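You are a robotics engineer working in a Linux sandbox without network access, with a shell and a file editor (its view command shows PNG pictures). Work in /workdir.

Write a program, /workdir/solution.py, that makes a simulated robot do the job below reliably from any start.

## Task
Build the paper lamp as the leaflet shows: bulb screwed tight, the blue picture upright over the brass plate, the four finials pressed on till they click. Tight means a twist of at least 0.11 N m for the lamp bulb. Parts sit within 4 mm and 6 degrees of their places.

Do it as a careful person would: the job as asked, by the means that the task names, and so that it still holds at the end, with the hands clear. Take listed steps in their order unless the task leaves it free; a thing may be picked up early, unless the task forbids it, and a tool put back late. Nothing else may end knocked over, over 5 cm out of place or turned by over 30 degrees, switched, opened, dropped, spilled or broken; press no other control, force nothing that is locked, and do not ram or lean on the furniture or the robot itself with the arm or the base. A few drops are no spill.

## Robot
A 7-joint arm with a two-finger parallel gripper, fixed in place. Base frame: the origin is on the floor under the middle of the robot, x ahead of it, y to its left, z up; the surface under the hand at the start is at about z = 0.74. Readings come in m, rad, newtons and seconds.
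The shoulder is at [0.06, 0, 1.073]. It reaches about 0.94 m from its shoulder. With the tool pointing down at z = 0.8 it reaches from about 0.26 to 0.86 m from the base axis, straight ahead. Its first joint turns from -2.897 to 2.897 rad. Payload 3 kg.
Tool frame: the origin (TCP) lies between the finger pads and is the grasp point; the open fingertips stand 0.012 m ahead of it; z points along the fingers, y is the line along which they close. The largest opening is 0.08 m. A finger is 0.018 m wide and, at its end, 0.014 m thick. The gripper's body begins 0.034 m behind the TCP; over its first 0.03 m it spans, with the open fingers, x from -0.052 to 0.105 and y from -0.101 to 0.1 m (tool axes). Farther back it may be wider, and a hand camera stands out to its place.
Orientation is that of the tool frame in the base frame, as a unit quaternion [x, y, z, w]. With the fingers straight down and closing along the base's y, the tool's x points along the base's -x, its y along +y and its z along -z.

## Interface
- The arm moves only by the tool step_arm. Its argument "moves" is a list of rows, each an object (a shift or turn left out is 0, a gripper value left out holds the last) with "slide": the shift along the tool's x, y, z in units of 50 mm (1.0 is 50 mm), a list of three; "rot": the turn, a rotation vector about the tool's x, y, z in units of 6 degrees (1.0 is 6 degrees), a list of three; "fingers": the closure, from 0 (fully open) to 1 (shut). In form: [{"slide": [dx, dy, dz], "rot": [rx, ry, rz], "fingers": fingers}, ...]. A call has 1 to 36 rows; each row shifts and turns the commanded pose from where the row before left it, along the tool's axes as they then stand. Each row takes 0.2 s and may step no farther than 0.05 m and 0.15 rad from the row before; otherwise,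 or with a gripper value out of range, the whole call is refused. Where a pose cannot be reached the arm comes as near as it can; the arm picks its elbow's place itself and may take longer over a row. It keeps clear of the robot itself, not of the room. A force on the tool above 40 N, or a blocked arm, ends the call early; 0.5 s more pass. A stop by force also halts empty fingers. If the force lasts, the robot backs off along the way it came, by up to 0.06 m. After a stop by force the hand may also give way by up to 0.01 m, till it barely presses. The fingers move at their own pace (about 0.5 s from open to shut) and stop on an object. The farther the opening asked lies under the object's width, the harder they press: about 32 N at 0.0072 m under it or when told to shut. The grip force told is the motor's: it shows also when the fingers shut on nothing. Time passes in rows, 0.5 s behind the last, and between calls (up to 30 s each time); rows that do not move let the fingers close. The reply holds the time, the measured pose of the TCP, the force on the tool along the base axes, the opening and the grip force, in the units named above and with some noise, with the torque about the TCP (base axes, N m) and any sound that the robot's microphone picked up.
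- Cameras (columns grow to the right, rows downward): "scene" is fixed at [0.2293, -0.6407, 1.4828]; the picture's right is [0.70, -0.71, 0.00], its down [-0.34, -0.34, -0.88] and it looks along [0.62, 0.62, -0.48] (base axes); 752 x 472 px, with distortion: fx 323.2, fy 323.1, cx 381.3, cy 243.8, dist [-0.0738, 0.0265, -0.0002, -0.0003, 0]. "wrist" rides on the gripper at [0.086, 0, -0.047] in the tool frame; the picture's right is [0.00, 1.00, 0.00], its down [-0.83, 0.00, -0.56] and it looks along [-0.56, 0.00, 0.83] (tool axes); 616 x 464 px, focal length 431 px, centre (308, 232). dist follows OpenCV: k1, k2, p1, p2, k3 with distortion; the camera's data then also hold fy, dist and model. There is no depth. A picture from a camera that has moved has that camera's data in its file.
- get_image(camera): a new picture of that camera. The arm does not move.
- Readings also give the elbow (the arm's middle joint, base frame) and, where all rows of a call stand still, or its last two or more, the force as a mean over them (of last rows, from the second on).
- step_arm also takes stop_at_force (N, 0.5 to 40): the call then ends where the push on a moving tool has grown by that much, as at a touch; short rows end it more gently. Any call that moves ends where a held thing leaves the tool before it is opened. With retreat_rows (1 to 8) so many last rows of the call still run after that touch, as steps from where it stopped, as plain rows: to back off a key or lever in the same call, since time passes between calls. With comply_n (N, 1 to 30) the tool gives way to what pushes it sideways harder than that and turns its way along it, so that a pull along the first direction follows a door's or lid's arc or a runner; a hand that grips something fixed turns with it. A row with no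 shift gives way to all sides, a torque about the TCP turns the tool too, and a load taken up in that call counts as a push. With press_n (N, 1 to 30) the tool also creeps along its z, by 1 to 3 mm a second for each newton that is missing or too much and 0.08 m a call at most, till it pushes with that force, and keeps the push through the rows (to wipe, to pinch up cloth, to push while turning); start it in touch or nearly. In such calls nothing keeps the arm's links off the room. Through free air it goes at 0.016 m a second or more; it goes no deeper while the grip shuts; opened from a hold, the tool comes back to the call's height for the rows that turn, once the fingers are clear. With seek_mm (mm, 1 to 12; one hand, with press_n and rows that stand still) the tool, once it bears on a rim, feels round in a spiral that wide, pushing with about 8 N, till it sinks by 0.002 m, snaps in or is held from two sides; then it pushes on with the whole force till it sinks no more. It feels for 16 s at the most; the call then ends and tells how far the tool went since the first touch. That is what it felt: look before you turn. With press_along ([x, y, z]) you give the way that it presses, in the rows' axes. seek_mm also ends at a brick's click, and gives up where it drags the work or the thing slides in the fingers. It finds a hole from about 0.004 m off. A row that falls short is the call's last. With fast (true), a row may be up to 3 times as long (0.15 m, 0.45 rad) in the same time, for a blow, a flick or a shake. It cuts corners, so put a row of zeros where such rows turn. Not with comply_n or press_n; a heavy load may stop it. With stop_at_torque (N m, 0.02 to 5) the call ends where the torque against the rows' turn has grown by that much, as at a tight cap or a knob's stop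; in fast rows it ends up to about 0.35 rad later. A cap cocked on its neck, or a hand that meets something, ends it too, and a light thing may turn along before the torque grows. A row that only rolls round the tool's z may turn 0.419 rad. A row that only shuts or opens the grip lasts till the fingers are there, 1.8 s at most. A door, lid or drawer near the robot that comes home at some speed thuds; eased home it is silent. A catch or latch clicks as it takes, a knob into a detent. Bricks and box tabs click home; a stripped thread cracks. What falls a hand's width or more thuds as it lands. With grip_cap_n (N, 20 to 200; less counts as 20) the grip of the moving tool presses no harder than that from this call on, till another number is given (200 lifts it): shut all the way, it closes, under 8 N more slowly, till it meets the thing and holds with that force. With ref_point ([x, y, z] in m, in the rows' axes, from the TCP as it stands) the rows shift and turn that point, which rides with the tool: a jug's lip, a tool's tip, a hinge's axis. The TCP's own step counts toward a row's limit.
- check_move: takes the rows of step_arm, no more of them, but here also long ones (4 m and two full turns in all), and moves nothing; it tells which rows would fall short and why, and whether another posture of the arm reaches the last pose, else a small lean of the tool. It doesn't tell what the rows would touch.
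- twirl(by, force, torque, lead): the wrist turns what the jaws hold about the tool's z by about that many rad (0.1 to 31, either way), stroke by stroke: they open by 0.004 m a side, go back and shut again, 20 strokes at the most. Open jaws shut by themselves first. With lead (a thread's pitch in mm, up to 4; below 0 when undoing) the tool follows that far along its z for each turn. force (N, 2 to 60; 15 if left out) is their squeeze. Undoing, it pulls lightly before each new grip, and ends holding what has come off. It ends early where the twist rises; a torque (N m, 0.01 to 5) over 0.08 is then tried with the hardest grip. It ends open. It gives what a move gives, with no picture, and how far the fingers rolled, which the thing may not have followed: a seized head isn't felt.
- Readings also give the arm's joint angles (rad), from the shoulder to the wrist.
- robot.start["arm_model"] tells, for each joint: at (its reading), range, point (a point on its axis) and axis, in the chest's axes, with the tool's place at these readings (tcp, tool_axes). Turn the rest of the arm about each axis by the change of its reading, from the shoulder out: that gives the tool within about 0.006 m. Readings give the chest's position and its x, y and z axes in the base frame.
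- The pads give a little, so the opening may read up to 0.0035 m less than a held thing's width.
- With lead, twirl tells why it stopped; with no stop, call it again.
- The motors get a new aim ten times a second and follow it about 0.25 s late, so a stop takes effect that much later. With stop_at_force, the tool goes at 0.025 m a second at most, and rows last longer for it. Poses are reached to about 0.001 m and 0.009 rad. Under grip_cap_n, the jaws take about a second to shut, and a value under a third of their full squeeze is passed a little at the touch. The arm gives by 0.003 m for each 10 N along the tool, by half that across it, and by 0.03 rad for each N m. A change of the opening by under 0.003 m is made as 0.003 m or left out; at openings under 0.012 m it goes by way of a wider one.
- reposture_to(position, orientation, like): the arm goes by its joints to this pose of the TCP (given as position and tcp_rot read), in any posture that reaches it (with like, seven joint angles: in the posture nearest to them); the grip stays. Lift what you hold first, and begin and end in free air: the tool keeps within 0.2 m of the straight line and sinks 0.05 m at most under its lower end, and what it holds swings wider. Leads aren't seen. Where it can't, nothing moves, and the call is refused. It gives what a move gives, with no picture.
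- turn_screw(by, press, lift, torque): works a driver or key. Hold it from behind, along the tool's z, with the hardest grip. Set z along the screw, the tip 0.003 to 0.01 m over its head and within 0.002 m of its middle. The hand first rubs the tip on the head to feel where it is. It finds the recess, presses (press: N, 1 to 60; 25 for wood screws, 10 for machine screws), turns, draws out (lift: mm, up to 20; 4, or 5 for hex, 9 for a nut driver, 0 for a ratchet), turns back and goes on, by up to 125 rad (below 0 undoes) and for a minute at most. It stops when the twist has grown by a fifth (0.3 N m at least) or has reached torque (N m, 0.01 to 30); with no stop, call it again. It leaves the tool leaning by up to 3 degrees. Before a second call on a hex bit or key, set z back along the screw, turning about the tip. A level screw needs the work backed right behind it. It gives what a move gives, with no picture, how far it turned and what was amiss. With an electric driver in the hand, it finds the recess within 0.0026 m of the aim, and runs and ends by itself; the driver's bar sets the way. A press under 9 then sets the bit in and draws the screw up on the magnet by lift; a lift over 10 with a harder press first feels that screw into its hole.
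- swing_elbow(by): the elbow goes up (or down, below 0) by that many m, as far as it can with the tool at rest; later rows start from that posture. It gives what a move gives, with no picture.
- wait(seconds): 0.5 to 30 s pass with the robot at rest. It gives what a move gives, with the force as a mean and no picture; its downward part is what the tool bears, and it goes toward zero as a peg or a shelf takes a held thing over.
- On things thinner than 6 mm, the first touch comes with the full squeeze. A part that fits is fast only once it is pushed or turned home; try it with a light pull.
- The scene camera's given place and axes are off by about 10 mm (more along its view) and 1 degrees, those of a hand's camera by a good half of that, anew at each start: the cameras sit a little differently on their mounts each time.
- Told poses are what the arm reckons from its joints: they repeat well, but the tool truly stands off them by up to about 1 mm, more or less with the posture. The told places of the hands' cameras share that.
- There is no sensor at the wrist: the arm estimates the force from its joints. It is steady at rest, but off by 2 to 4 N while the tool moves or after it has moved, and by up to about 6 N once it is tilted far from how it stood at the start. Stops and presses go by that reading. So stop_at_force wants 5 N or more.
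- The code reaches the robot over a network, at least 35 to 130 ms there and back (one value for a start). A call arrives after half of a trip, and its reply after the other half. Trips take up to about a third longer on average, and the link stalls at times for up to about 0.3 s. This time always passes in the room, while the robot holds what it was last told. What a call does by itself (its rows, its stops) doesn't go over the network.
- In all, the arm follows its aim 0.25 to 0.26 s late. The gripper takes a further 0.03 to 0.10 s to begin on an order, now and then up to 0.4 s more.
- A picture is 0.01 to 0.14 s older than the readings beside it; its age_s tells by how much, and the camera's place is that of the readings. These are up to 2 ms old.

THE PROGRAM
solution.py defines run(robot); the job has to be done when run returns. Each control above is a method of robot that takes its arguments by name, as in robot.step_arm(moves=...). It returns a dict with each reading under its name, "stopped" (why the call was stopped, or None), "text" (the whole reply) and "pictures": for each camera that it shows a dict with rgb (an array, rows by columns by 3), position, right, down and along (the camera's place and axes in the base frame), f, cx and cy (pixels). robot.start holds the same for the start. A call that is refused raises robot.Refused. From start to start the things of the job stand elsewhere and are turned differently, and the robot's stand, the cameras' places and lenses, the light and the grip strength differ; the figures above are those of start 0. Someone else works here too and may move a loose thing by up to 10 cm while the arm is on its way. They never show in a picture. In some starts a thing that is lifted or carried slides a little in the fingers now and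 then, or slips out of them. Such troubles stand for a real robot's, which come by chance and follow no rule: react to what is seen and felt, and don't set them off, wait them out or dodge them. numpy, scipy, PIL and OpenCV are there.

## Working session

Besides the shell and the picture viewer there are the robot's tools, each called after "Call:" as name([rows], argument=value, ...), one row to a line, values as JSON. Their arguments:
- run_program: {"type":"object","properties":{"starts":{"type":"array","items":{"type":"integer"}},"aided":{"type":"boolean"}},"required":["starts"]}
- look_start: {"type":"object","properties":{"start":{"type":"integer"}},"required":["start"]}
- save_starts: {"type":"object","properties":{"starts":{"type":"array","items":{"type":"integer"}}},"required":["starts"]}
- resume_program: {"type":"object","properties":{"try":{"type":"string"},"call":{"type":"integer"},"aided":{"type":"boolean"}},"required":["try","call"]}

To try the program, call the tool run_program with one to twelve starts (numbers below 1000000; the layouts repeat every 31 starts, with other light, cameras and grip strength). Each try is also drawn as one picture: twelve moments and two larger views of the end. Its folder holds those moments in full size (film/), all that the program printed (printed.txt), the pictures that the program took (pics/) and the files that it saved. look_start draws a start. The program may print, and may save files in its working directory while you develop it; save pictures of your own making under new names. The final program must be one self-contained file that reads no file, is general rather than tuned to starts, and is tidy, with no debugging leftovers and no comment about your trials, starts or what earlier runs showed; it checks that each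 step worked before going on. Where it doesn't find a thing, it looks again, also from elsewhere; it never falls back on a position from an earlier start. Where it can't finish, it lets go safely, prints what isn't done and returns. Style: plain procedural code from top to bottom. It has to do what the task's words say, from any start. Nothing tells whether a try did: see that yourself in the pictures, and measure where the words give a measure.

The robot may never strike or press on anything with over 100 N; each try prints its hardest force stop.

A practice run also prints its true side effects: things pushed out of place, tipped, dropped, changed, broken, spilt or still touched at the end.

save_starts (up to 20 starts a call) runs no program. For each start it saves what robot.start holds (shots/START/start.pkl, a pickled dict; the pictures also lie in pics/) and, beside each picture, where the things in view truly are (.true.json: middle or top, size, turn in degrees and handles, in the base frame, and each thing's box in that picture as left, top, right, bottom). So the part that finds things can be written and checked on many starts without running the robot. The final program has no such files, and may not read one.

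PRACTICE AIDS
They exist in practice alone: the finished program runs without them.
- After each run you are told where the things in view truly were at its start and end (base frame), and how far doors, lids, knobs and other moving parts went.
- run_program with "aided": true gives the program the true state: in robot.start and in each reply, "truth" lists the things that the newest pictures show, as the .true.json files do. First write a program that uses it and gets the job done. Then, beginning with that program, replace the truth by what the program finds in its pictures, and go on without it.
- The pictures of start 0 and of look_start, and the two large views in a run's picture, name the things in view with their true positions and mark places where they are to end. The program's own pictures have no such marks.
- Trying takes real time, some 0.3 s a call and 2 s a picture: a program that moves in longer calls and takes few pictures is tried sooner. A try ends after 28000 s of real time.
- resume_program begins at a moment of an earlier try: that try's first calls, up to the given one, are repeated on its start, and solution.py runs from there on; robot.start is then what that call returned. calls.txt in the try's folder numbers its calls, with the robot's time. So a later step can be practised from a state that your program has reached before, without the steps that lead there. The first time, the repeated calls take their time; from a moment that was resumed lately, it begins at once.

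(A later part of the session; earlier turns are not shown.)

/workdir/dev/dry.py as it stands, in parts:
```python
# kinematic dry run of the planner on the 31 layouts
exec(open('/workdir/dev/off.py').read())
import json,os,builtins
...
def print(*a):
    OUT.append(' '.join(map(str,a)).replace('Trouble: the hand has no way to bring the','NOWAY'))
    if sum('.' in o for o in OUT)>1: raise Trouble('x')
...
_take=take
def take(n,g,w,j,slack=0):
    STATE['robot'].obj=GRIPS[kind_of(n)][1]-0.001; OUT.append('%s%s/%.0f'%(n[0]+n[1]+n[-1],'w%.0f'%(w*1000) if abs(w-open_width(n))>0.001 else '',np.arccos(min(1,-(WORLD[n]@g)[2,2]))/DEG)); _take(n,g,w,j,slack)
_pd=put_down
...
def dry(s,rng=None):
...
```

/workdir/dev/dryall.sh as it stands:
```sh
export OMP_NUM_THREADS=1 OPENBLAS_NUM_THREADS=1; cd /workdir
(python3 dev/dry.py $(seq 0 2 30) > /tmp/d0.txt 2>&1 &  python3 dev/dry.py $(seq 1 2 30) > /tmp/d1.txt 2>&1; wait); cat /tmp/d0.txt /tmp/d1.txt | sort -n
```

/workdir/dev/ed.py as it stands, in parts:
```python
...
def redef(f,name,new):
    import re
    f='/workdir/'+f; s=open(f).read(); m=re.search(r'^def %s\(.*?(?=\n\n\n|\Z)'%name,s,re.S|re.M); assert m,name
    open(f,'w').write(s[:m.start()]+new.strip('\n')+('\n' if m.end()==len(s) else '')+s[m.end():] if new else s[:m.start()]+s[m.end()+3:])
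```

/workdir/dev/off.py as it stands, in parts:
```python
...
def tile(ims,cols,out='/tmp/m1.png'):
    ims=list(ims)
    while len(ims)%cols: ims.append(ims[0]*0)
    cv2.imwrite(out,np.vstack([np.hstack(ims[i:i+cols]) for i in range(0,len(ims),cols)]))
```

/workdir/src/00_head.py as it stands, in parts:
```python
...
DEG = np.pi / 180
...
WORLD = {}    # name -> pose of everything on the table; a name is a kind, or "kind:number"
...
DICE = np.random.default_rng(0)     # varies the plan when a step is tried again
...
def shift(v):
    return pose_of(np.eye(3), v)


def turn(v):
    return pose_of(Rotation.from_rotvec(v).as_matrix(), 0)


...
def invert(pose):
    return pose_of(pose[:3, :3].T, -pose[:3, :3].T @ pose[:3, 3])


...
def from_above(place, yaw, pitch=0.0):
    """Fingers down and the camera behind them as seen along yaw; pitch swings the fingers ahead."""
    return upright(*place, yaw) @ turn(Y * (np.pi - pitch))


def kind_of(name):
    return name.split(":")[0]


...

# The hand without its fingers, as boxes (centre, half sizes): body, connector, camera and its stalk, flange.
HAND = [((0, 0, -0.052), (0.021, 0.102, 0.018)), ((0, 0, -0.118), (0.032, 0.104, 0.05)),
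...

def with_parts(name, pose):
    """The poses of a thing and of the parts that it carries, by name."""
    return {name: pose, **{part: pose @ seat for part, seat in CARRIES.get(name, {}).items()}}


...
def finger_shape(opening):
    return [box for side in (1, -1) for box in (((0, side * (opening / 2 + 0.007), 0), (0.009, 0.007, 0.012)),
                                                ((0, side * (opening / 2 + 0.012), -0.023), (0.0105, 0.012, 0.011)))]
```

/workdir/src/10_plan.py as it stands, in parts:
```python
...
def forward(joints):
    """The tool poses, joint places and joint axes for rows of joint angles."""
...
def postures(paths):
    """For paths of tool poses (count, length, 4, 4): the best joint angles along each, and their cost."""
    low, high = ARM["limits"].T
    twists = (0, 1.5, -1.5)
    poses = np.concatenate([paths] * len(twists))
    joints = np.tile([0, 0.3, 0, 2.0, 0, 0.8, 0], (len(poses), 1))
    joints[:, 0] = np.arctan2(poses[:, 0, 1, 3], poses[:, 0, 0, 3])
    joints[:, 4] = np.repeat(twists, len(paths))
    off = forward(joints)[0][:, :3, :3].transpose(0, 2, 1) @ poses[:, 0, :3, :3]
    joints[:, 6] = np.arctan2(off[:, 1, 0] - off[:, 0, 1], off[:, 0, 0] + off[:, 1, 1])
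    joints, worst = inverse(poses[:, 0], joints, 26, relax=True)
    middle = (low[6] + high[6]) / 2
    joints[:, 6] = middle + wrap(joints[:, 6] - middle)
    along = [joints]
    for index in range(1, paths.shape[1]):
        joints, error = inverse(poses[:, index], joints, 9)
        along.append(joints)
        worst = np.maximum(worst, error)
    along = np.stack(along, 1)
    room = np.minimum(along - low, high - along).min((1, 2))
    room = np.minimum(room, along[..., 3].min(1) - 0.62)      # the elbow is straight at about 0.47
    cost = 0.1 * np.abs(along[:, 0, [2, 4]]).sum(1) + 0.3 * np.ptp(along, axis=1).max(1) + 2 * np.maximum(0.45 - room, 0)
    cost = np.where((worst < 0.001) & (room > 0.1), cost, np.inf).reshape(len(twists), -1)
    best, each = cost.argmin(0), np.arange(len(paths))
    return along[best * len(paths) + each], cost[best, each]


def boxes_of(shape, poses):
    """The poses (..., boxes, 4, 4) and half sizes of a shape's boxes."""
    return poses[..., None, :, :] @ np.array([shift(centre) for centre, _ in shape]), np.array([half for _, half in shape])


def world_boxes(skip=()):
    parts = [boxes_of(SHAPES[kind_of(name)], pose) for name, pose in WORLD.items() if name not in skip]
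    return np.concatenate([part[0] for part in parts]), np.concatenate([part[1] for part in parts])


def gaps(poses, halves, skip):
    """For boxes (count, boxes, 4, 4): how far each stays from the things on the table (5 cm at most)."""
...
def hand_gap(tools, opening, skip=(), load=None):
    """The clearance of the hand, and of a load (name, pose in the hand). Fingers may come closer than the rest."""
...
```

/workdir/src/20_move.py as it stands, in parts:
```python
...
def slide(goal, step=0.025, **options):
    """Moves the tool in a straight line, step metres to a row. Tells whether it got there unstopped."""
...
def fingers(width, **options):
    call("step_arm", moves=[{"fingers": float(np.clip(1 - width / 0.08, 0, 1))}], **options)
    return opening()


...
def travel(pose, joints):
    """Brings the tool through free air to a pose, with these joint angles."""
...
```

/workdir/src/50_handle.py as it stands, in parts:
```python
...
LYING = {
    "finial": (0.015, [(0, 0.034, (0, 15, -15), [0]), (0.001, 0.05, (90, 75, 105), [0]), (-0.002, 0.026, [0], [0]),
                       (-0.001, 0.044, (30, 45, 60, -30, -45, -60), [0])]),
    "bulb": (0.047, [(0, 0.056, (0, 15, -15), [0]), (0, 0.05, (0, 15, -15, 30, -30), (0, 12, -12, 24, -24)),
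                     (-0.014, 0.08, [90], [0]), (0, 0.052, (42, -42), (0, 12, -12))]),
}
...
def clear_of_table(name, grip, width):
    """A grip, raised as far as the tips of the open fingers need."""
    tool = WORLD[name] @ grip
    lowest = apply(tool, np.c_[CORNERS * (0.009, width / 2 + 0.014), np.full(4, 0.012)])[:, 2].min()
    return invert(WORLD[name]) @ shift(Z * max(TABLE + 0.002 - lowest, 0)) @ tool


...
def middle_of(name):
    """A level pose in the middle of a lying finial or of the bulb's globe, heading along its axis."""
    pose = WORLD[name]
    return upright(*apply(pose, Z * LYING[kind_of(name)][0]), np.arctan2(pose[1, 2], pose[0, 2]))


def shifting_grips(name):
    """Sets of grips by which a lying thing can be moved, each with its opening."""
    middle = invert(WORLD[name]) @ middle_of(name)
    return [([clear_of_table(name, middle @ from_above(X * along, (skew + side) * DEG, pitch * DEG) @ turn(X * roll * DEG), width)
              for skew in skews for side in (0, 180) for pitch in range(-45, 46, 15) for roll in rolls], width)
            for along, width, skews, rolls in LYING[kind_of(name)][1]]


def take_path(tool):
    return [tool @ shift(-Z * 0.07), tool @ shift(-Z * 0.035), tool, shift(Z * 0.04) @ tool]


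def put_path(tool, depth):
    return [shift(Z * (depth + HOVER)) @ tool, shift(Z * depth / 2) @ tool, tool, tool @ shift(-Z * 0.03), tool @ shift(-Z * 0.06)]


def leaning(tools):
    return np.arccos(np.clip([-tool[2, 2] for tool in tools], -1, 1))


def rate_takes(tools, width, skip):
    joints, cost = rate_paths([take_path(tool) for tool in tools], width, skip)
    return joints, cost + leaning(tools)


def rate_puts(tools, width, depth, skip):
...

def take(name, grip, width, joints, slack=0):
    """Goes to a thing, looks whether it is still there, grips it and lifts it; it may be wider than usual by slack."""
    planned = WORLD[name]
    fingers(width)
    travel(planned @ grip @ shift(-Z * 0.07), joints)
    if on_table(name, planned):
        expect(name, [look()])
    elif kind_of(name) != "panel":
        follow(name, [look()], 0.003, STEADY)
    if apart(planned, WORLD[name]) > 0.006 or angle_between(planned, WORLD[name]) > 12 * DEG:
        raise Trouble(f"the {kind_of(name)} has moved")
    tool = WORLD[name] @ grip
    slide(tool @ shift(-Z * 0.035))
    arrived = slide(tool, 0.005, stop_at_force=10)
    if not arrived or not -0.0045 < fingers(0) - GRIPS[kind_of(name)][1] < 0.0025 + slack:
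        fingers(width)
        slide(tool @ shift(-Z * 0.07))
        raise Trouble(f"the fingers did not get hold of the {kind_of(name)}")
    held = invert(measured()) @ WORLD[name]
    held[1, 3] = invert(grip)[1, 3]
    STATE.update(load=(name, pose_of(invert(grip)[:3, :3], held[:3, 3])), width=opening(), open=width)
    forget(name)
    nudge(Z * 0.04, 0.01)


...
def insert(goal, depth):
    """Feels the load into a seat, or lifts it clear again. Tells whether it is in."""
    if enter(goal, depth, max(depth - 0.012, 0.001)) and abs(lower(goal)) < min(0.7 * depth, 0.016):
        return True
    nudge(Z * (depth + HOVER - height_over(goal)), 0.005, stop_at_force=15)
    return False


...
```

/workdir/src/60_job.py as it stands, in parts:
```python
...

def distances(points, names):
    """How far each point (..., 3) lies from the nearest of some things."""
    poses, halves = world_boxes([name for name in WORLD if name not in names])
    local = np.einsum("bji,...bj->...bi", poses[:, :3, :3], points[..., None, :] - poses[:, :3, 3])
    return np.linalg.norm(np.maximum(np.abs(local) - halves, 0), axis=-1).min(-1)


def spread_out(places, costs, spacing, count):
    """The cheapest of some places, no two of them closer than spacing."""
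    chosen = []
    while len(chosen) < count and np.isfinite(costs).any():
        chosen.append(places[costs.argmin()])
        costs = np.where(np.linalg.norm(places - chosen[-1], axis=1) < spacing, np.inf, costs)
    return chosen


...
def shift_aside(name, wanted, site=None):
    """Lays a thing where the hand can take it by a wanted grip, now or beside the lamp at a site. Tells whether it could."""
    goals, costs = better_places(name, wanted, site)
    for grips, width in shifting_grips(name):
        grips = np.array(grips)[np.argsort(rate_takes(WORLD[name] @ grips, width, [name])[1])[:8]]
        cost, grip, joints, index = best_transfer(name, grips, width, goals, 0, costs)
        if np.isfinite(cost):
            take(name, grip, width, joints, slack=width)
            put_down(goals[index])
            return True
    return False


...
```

```bash
cd /workdir && python3 - <<'E'
import sys,re
sys.path.insert(0,'/workdir/dev'); from ed import *
s=open('src/00_head.py').read()
a=s.index('# The hand without its fingers'); b=s.index('\n\ndef with_parts')
s=s[:a]+'''# The hand without its fingers, as boxes (centre, half sizes): its body in three tiers, the flange, the plug, the camera and its stalk.
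HAND = [((0, 0, -0.052), (0.021, 0.102, 0.018)), ((0, 0, -0.085), (0.03, 0.1, 0.017)), ((0, 0, -0.125), (0.025, 0.09, 0.025)),
        ((0, 0, -0.16), (0.046, 0.032, 0.06)), ((-0.04, 0, -0.067), (0.013, 0.018, 0.023)),
        ((0.092, 0, -0.057), (0.019, 0.017, 0.02)), ((0.055, 0, -0.075), (0.03, 0.007, 0.02))]
# The last two links as balls (centre, radius), from the middle of the wrist: y is the axis of joint 6, z that of joint 5 or 7.
FOREARM = np.array([(0, 30, 0, 54), (0, 80, 0, 52), (0, 88, -40, 46), (0, 88, -80, 42), (0, 78, -125, 40), (0, 50, -175, 48),
                    (0, 0, -220, 62), (0, 0, -275, 62), (0, 0, -330, 62)]) / 1000
WRIST = np.array([(0, 0, 0, 50), (-44, 0, 0, 50), (-88, 0, -37, 47), (-88, 0, 0, 47), (-88, 0, 40, 47), (-88, 0, 80, 47)]) / 1000
'''+s[b:]
open('src/00_head.py','w').write(s)
redef('src/60_job.py','distances','')
redef('src/10_plan.py','arm_gap','''
def distances(points, names):
    """How far each point (..., 3) lies from the nearest of some things."""
    poses, halves = world_boxes([name for name in WORLD if name not in names])
    local = np.einsum("bji,...bj->...bi", poses[:, :3, :3], points[..., None, :] - poses[:, :3, 3])
    return np.linalg.norm(np.maximum(np.abs(local) - halves, 0), axis=-1).min(-1)


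def arm_gap(joints, skip=()):
    """The clearance of the forearm and the wrist; it counts for less, as their shape is known less well."""
    _, points, axes = forward(joints)
    centres = [points[:, None, 5] + balls[:, :3] @ np.stack([np.cross(axes[:, 5], along), axes[:, 5], along], 1)
               for balls, along in ((FOREARM, axes[:, 4]), (WRIST, axes[:, 6]))]
    return 0.7 * (distances(np.hstack(centres), set(WORLD) - set(skip)) - np.r_[FOREARM[:, 3], WRIST[:, 3]]).min(1)
''')
sub('src/10_plan.py','along[..., 3].min(1) - 0.62)      # the elbow is straight at about 0.47','along[..., 3].min(1) - 0.55)      # the elbow is straight at about 0.47')
redef('src/50_handle.py','shifting_grips','''
def shifting_grips(name):
    """Sets of grips by which a lying thing can be moved, each with its opening; the surest come first."""
    middle = invert(WORLD[name]) @ middle_of(name)
    for along, width, skews, rolls in LYING[kind_of(name)][1]:
        yield [clear_of_table(name, middle @ from_above(X * along, (skew + side) * DEG, pitch * DEG) @ turn(X * roll * DEG), width)
               for skew in skews for side in (0, 180) for pitch in range(-45, 46, 15) for roll in rolls], width
    if name == "bulb":
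        yield tip_grips(0.048), 0.048


def tip_grips(width):
    """Grips on the bulb by the fingertips, which reach farthest: random ones, drawn ever closer round those with most room."""
    limits = np.array([42 * DEG, 60 * DEG, 30 * DEG, 0.006])      # skew, pitch, roll, offset along the pads
    rows = np.c_[DICE.uniform(-limits, limits, (1500, 4)), np.arange(1500) % 2 * np.pi]
    for count in range(14):
        tools = middle_of("bulb") @ [from_above(0 * Z, skew + side, pitch) @ turn(X * roll) @ shift((offset, 0, -0.012))
                                     for skew, pitch, roll, offset, side in rows]
        joints, cost = postures(tools[:, None])
        gap = np.minimum(hand_gap(tools, width, ["bulb"]), arm_gap(joints[:, 0], ["bulb"]))
        best = np.argsort(np.where(np.isfinite(cost), -gap, np.inf))[:40]
        rows = np.tile(rows[best], (8, 1))
        rows[40:, :4] = np.clip(rows[40:, :4] + DICE.normal(0, 0.2 * 0.8 ** count * limits, (280, 4)), -limits, limits)
    return invert(WORLD["bulb"]) @ tools[best]
''')
sub('src/50_handle.py','''    planned = WORLD[name]
    fingers(width)
''','''    planned, middle = WORLD[name], slack and middle_of(name)
    fingers(width)
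''')
sub('src/50_handle.py','''    tool = WORLD[name] @ grip
    slide(tool @ shift(-Z * 0.035))
''','''    if slack:       # the hand keeps its planned attitude
        grip = invert(WORLD[name]) @ shift((middle_of(name) - middle)[:3, 3]) @ planned @ grip
    tool = WORLD[name] @ grip
    slide(tool @ shift(-Z * 0.035))
''')
sub('src/50_handle.py','''def take(name, grip, width, joints, slack=0):
    """Goes to a thing, looks whether it is still there, grips it and lifts it; it may be wider than usual by slack."""''','''def take(name, grip, width, joints, anyhow=False):
    """Goes to a thing, looks whether it is still there, grips it and lifts it; anyhow, if it only has to be moved."""''')
sub('src/50_handle.py','WORLD[name], slack and middle_of(name)','WORLD[name], middle_of(name) if anyhow else None')
sub('src/50_handle.py','if slack:       # the hand keeps its planned attitude','if anyhow:      # the hand keeps its planned attitude')
sub('src/50_handle.py','< 0.0025 + slack:','< (width if anyhow else 0.0025):')
sub('src/60_job.py','slack=width','anyhow=True')
E
sed -i 's/def take(n,g,w,j,slack=0)/def take(n,g,w,j,anyhow=False)/; s/_take(n,g,w,j,slack)/_take(n,g,w,j,anyhow)/' dev/dry.py
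export OMP_NUM_THREADS=1 OPENBLAS_NUM_THREADS=1; (python3 dev/dry.py 17 > /tmp/a0.txt 2>&1 & python3 dev/dry.py 21 > /tmp/a1.txt 2>&1; wait); cat /tmp/a0.txt /tmp/a1.txt
```

```text
17 ok 49s fi0/0 ->162 fi2/15 ->374 bae/0 ->67 bubw48/13 ->528 bub/0 po1/30 po0/30 fi3/0 park fi3/0 fi2/30 fi0/0 fi1w44/15 ->498 fi1/0
21 FAILED 19s fi1/15 ->251 bae/0 ->108 Trouble: the hand cannot get at the bulb. Trouble: the hand cannot get at the bulb.
```

```bash
cd /workdir && cat > dev/t22.py <<'E'
__name__='x'
exec(open('/workdir/dev/dry.py').read())
s=int(sys.argv[1])
def lay_ready(names,seats):
    g=tip_grips(0.048); T=WORLD['bulb']@g
    j,c=postures(T[:,None])
    builtins.print('hand',hand_gap(T,0.048,['bulb'])[:3],'arm',arm_gap(j[:,0],['bulb'])[:3],c[:3],j[0,0], leaning(T[:1])/DEG, WORLD['base'][:3,3])
    P=np.array(take_path(T[0])); builtins.print(gaps(*boxes_of(finger_shape(0.048)+HAND,P),['bulb']))
    jj,cc=postures(P[None]); builtins.print(jj,cc,arm_gap(jj[0],['bulb']))
    builtins.print(rate_takes(T,0.048,['bulb'])[1][:10])
    sys.exit()
dry(s)
E
python3 dev/t22.py 21; python3 dev/t22.py 17
```

```text
hand [0.003 0.003 0.003] arm [0.003 0.003 0.003] [0.757 0.76  0.749] [-0.076  1.458 -0.246  0.653 -0.391  0.577 -2.83 ] [38.135] [ 0.723 -0.031  0.773]
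[[ 0.05   0.038  0.05   0.05   0.008 -0.002  0.016  0.034  0.02   0.05   0.05 ]
 [ 0.05   0.05   0.028  0.042  0.019 -0.001  0.003  0.017  0.014  0.028  0.05 ]
 [ 0.027  0.045  0.001  0.015  0.004  0.013  0.003  0.009  0.014  0.028  0.046]
 [ 0.05   0.05   0.041  0.05   0.034  0.018  0.021  0.009  0.014  0.037  0.05 ]]
[[[ 0.122  1.127 -0.412  1.193 -0.296  0.409 -2.796]
  [ 0.057  1.26  -0.385  1.003 -0.274  0.451 -2.825]
  [-0.032  1.467 -0.355  0.664 -0.242  0.562 -2.875]
  [-0.003  1.325 -0.353  0.833 -0.254  0.535 -2.886]]] [0.901] [0.023 0.014 0.005 0.012]
[inf inf inf inf inf inf inf inf inf inf]
hand [0.008 0.006 0.009] arm [0.003 0.003 0.003] [0.714 0.713 0.719] [-0.258  1.377  0.064  0.653  0.136  0.95  -0.6  ] [13.77] [0.704 0.187 0.773]
[[0.05  0.05  0.05  0.05  0.028 0.019 0.034 0.025 0.05  0.012 0.024]
 [0.05  0.05  0.047 0.05  0.035 0.02  0.027 0.022 0.05  0.01  0.021]
 [0.017 0.04  0.013 0.035 0.042 0.027 0.027 0.022 0.05  0.008 0.02 ]
 [0.05  0.05  0.05  0.05  0.042 0.028 0.035 0.03  0.05  0.008 0.02 ]]
[[[-0.285  1.11   0.068  0.969  0.145  0.903 -0.619]
  [-0.273  1.219  0.068  0.857  0.141  0.905 -0.612]
  [-0.259  1.377  0.066  0.653  0.134  0.95  -0.599]
  [-0.263  1.255  0.065  0.775  0.137  0.949 -0.597]]] [0.81] [0.028 0.02  0.003 0.026]
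[1.756 1.764 1.769 1.759 1.764 1.775 1.76  1.758 1.759 1.775]
```

```bash
cd /workdir && python3 - <<'E'
import sys,re
sys.path.insert(0,'/workdir/dev'); from ed import *
s=open('src/00_head.py').read()
a=s.index('# The hand without its fingers'); b=s.index('# The last two links')
s=s[:a]+'''# The hand without its fingers, as boxes (centre, half sizes): body (two), flange, knob, cable, plug, camera and stalk.
HAND = [((0, 0, -0.052), (0.021, 0.102, 0.018)), ((0, 0, -0.085), (0.03, 0.098, 0.017)),
        ((0, 0, -0.16), (0.046, 0.032, 0.06)), ((0, -0.06, -0.125), (0.027, 0.03, 0.025)),
        ((0, 0.066, -0.11), (0.012, 0.03, 0.012)), ((-0.04, 0, -0.067), (0.013, 0.018, 0.023)),
        ((0.092, 0, -0.057), (0.019, 0.017, 0.02)), ((0.055, 0, -0.075), (0.03, 0.007, 0.02))]
'''+s[b:]
open('src/00_head.py','w').write(s)
E
python3 dev/t22.py 21
```

```text
hand [0.005 0.005 0.004] arm [0.005 0.004 0.004] [0.768 0.755 0.737] [-0.068  1.462 -0.26   0.65  -0.42   0.587 -2.701] [39.289] [ 0.723 -0.031  0.773]
[[ 0.047  0.034  0.05   0.05  -0.001 -0.01   0.04   0.05   0.019  0.027  0.05   0.05 ]
 [ 0.05   0.049  0.028  0.042  0.01  -0.01   0.024  0.05   0.008  0.018  0.035  0.05 ]
 [ 0.026  0.044  0.001  0.015  0.005  0.005  0.012  0.05   0.013  0.018  0.035  0.05 ]
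 [ 0.05   0.05   0.041  0.046  0.025  0.009  0.012  0.05   0.027  0.018  0.046  0.05 ]]
[[[ 0.143  1.137 -0.438  1.189 -0.315  0.417 -2.666]
  [ 0.075  1.268 -0.411  1.    -0.292  0.459 -2.697]
  [-0.019  1.473 -0.38   0.663 -0.259  0.569 -2.75 ]
  [ 0.012  1.33  -0.378  0.832 -0.271  0.54  -2.76 ]]] [0.908] [0.026 0.017 0.007 0.013]
[inf inf inf inf inf inf inf inf inf inf]
```

```bash
cd /workdir && python3 - <<'E'
import sys,re
sys.path.insert(0,'/workdir/dev'); from ed import *
redef('src/50_handle.py','take_path','''
def take_path(tool):
    """The hand comes along its fingers, or from straight above if they do not close level; then it lifts."""
    back = Z if abs(tool[2, 1]) > 0.05 else -tool[:3, 2]
    return [shift(back * 0.07) @ tool, shift(back * 0.035) @ tool, tool, shift(Z * 0.04) @ tool]
''')
sub('src/50_handle.py','travel(planned @ grip @ shift(-Z * 0.07), joints)','travel(take_path(planned @ grip)[0], joints)')
sub('src/50_handle.py','''    tool = WORLD[name] @ grip
    slide(tool @ shift(-Z * 0.035))
''','''    far, near, tool, _ = take_path(WORLD[name] @ grip)
    slide(near)
''')
sub('src/50_handle.py','slide(tool @ shift(-Z * 0.07))','slide(far)')
sub('src/50_handle.py','(0, 0.05, (0, 15, -15, 30, -30), (0, 12, -12, 24, -24))','(0, 0.052, (0, 15, -15, 30, -30), (0, 10, -10, 20, -20))')
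E
export OMP_NUM_THREADS=1 OPENBLAS_NUM_THREADS=1; (python3 dev/dry.py 17 > /tmp/a0.txt 2>&1 & python3 dev/dry.py 21 > /tmp/a1.txt 2>&1; wait); cat /tmp/a0.txt /tmp/a1.txt; python3 dev/t22.py 21
```

```text
17 ok 57s fi0/0 ->162 fi2/15 ->374 bae/0 ->67 bubw48/14 ->528 bub/0 po1/30 po0/30 fi3/0 park fi3/0 fi2/30 fi0/0 fi1w44/15 ->498 fi1/0
21 ok 56s fi1/15 ->251 bae/0 ->108 bubw48/39 ->409 bub/0 po1/30 po0/30 fi2/0 park fi2/0 fi1/0 fi3/0 fi0/0
hand [0.005 0.005 0.004] arm [0.005 0.004 0.004] [0.768 0.755 0.737] [-0.068  1.462 -0.26   0.65  -0.42   0.587 -2.701] [39.289] [ 0.723 -0.031  0.773]
[[0.05  0.05  0.05  0.05  0.031 0.023 0.012 0.05  0.043 0.018 0.05  0.05 ]
 [0.05  0.05  0.036 0.043 0.025 0.006 0.012 0.05  0.024 0.018 0.044 0.05 ]
 [0.026 0.044 0.001 0.015 0.005 0.005 0.012 0.05  0.013 0.018 0.035 0.05 ]
 [0.05  0.05  0.041 0.046 0.025 0.009 0.012 0.05  0.027 0.018 0.046 0.05 ]]
[[[-0.027  1.238 -0.278  0.895 -0.41   0.561 -2.723]
  [-0.038  1.332 -0.282  0.809 -0.406  0.556 -2.708]
  [-0.059  1.463 -0.282  0.653 -0.392  0.583 -2.709]
  [-0.037  1.317 -0.28   0.824 -0.41   0.556 -2.708]]] [0.837] [0.019 0.012 0.005 0.013]
[2.137 2.131 2.129 2.135 2.156 2.152 2.145 2.134 2.149 2.167]
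```

```bash
cd /workdir && cat src/*.py dev/log.py > solution.py && (nohup bash dev/dryall.sh > /tmp/dryall.txt 2>&1 &)
```

```text
(no output)
```

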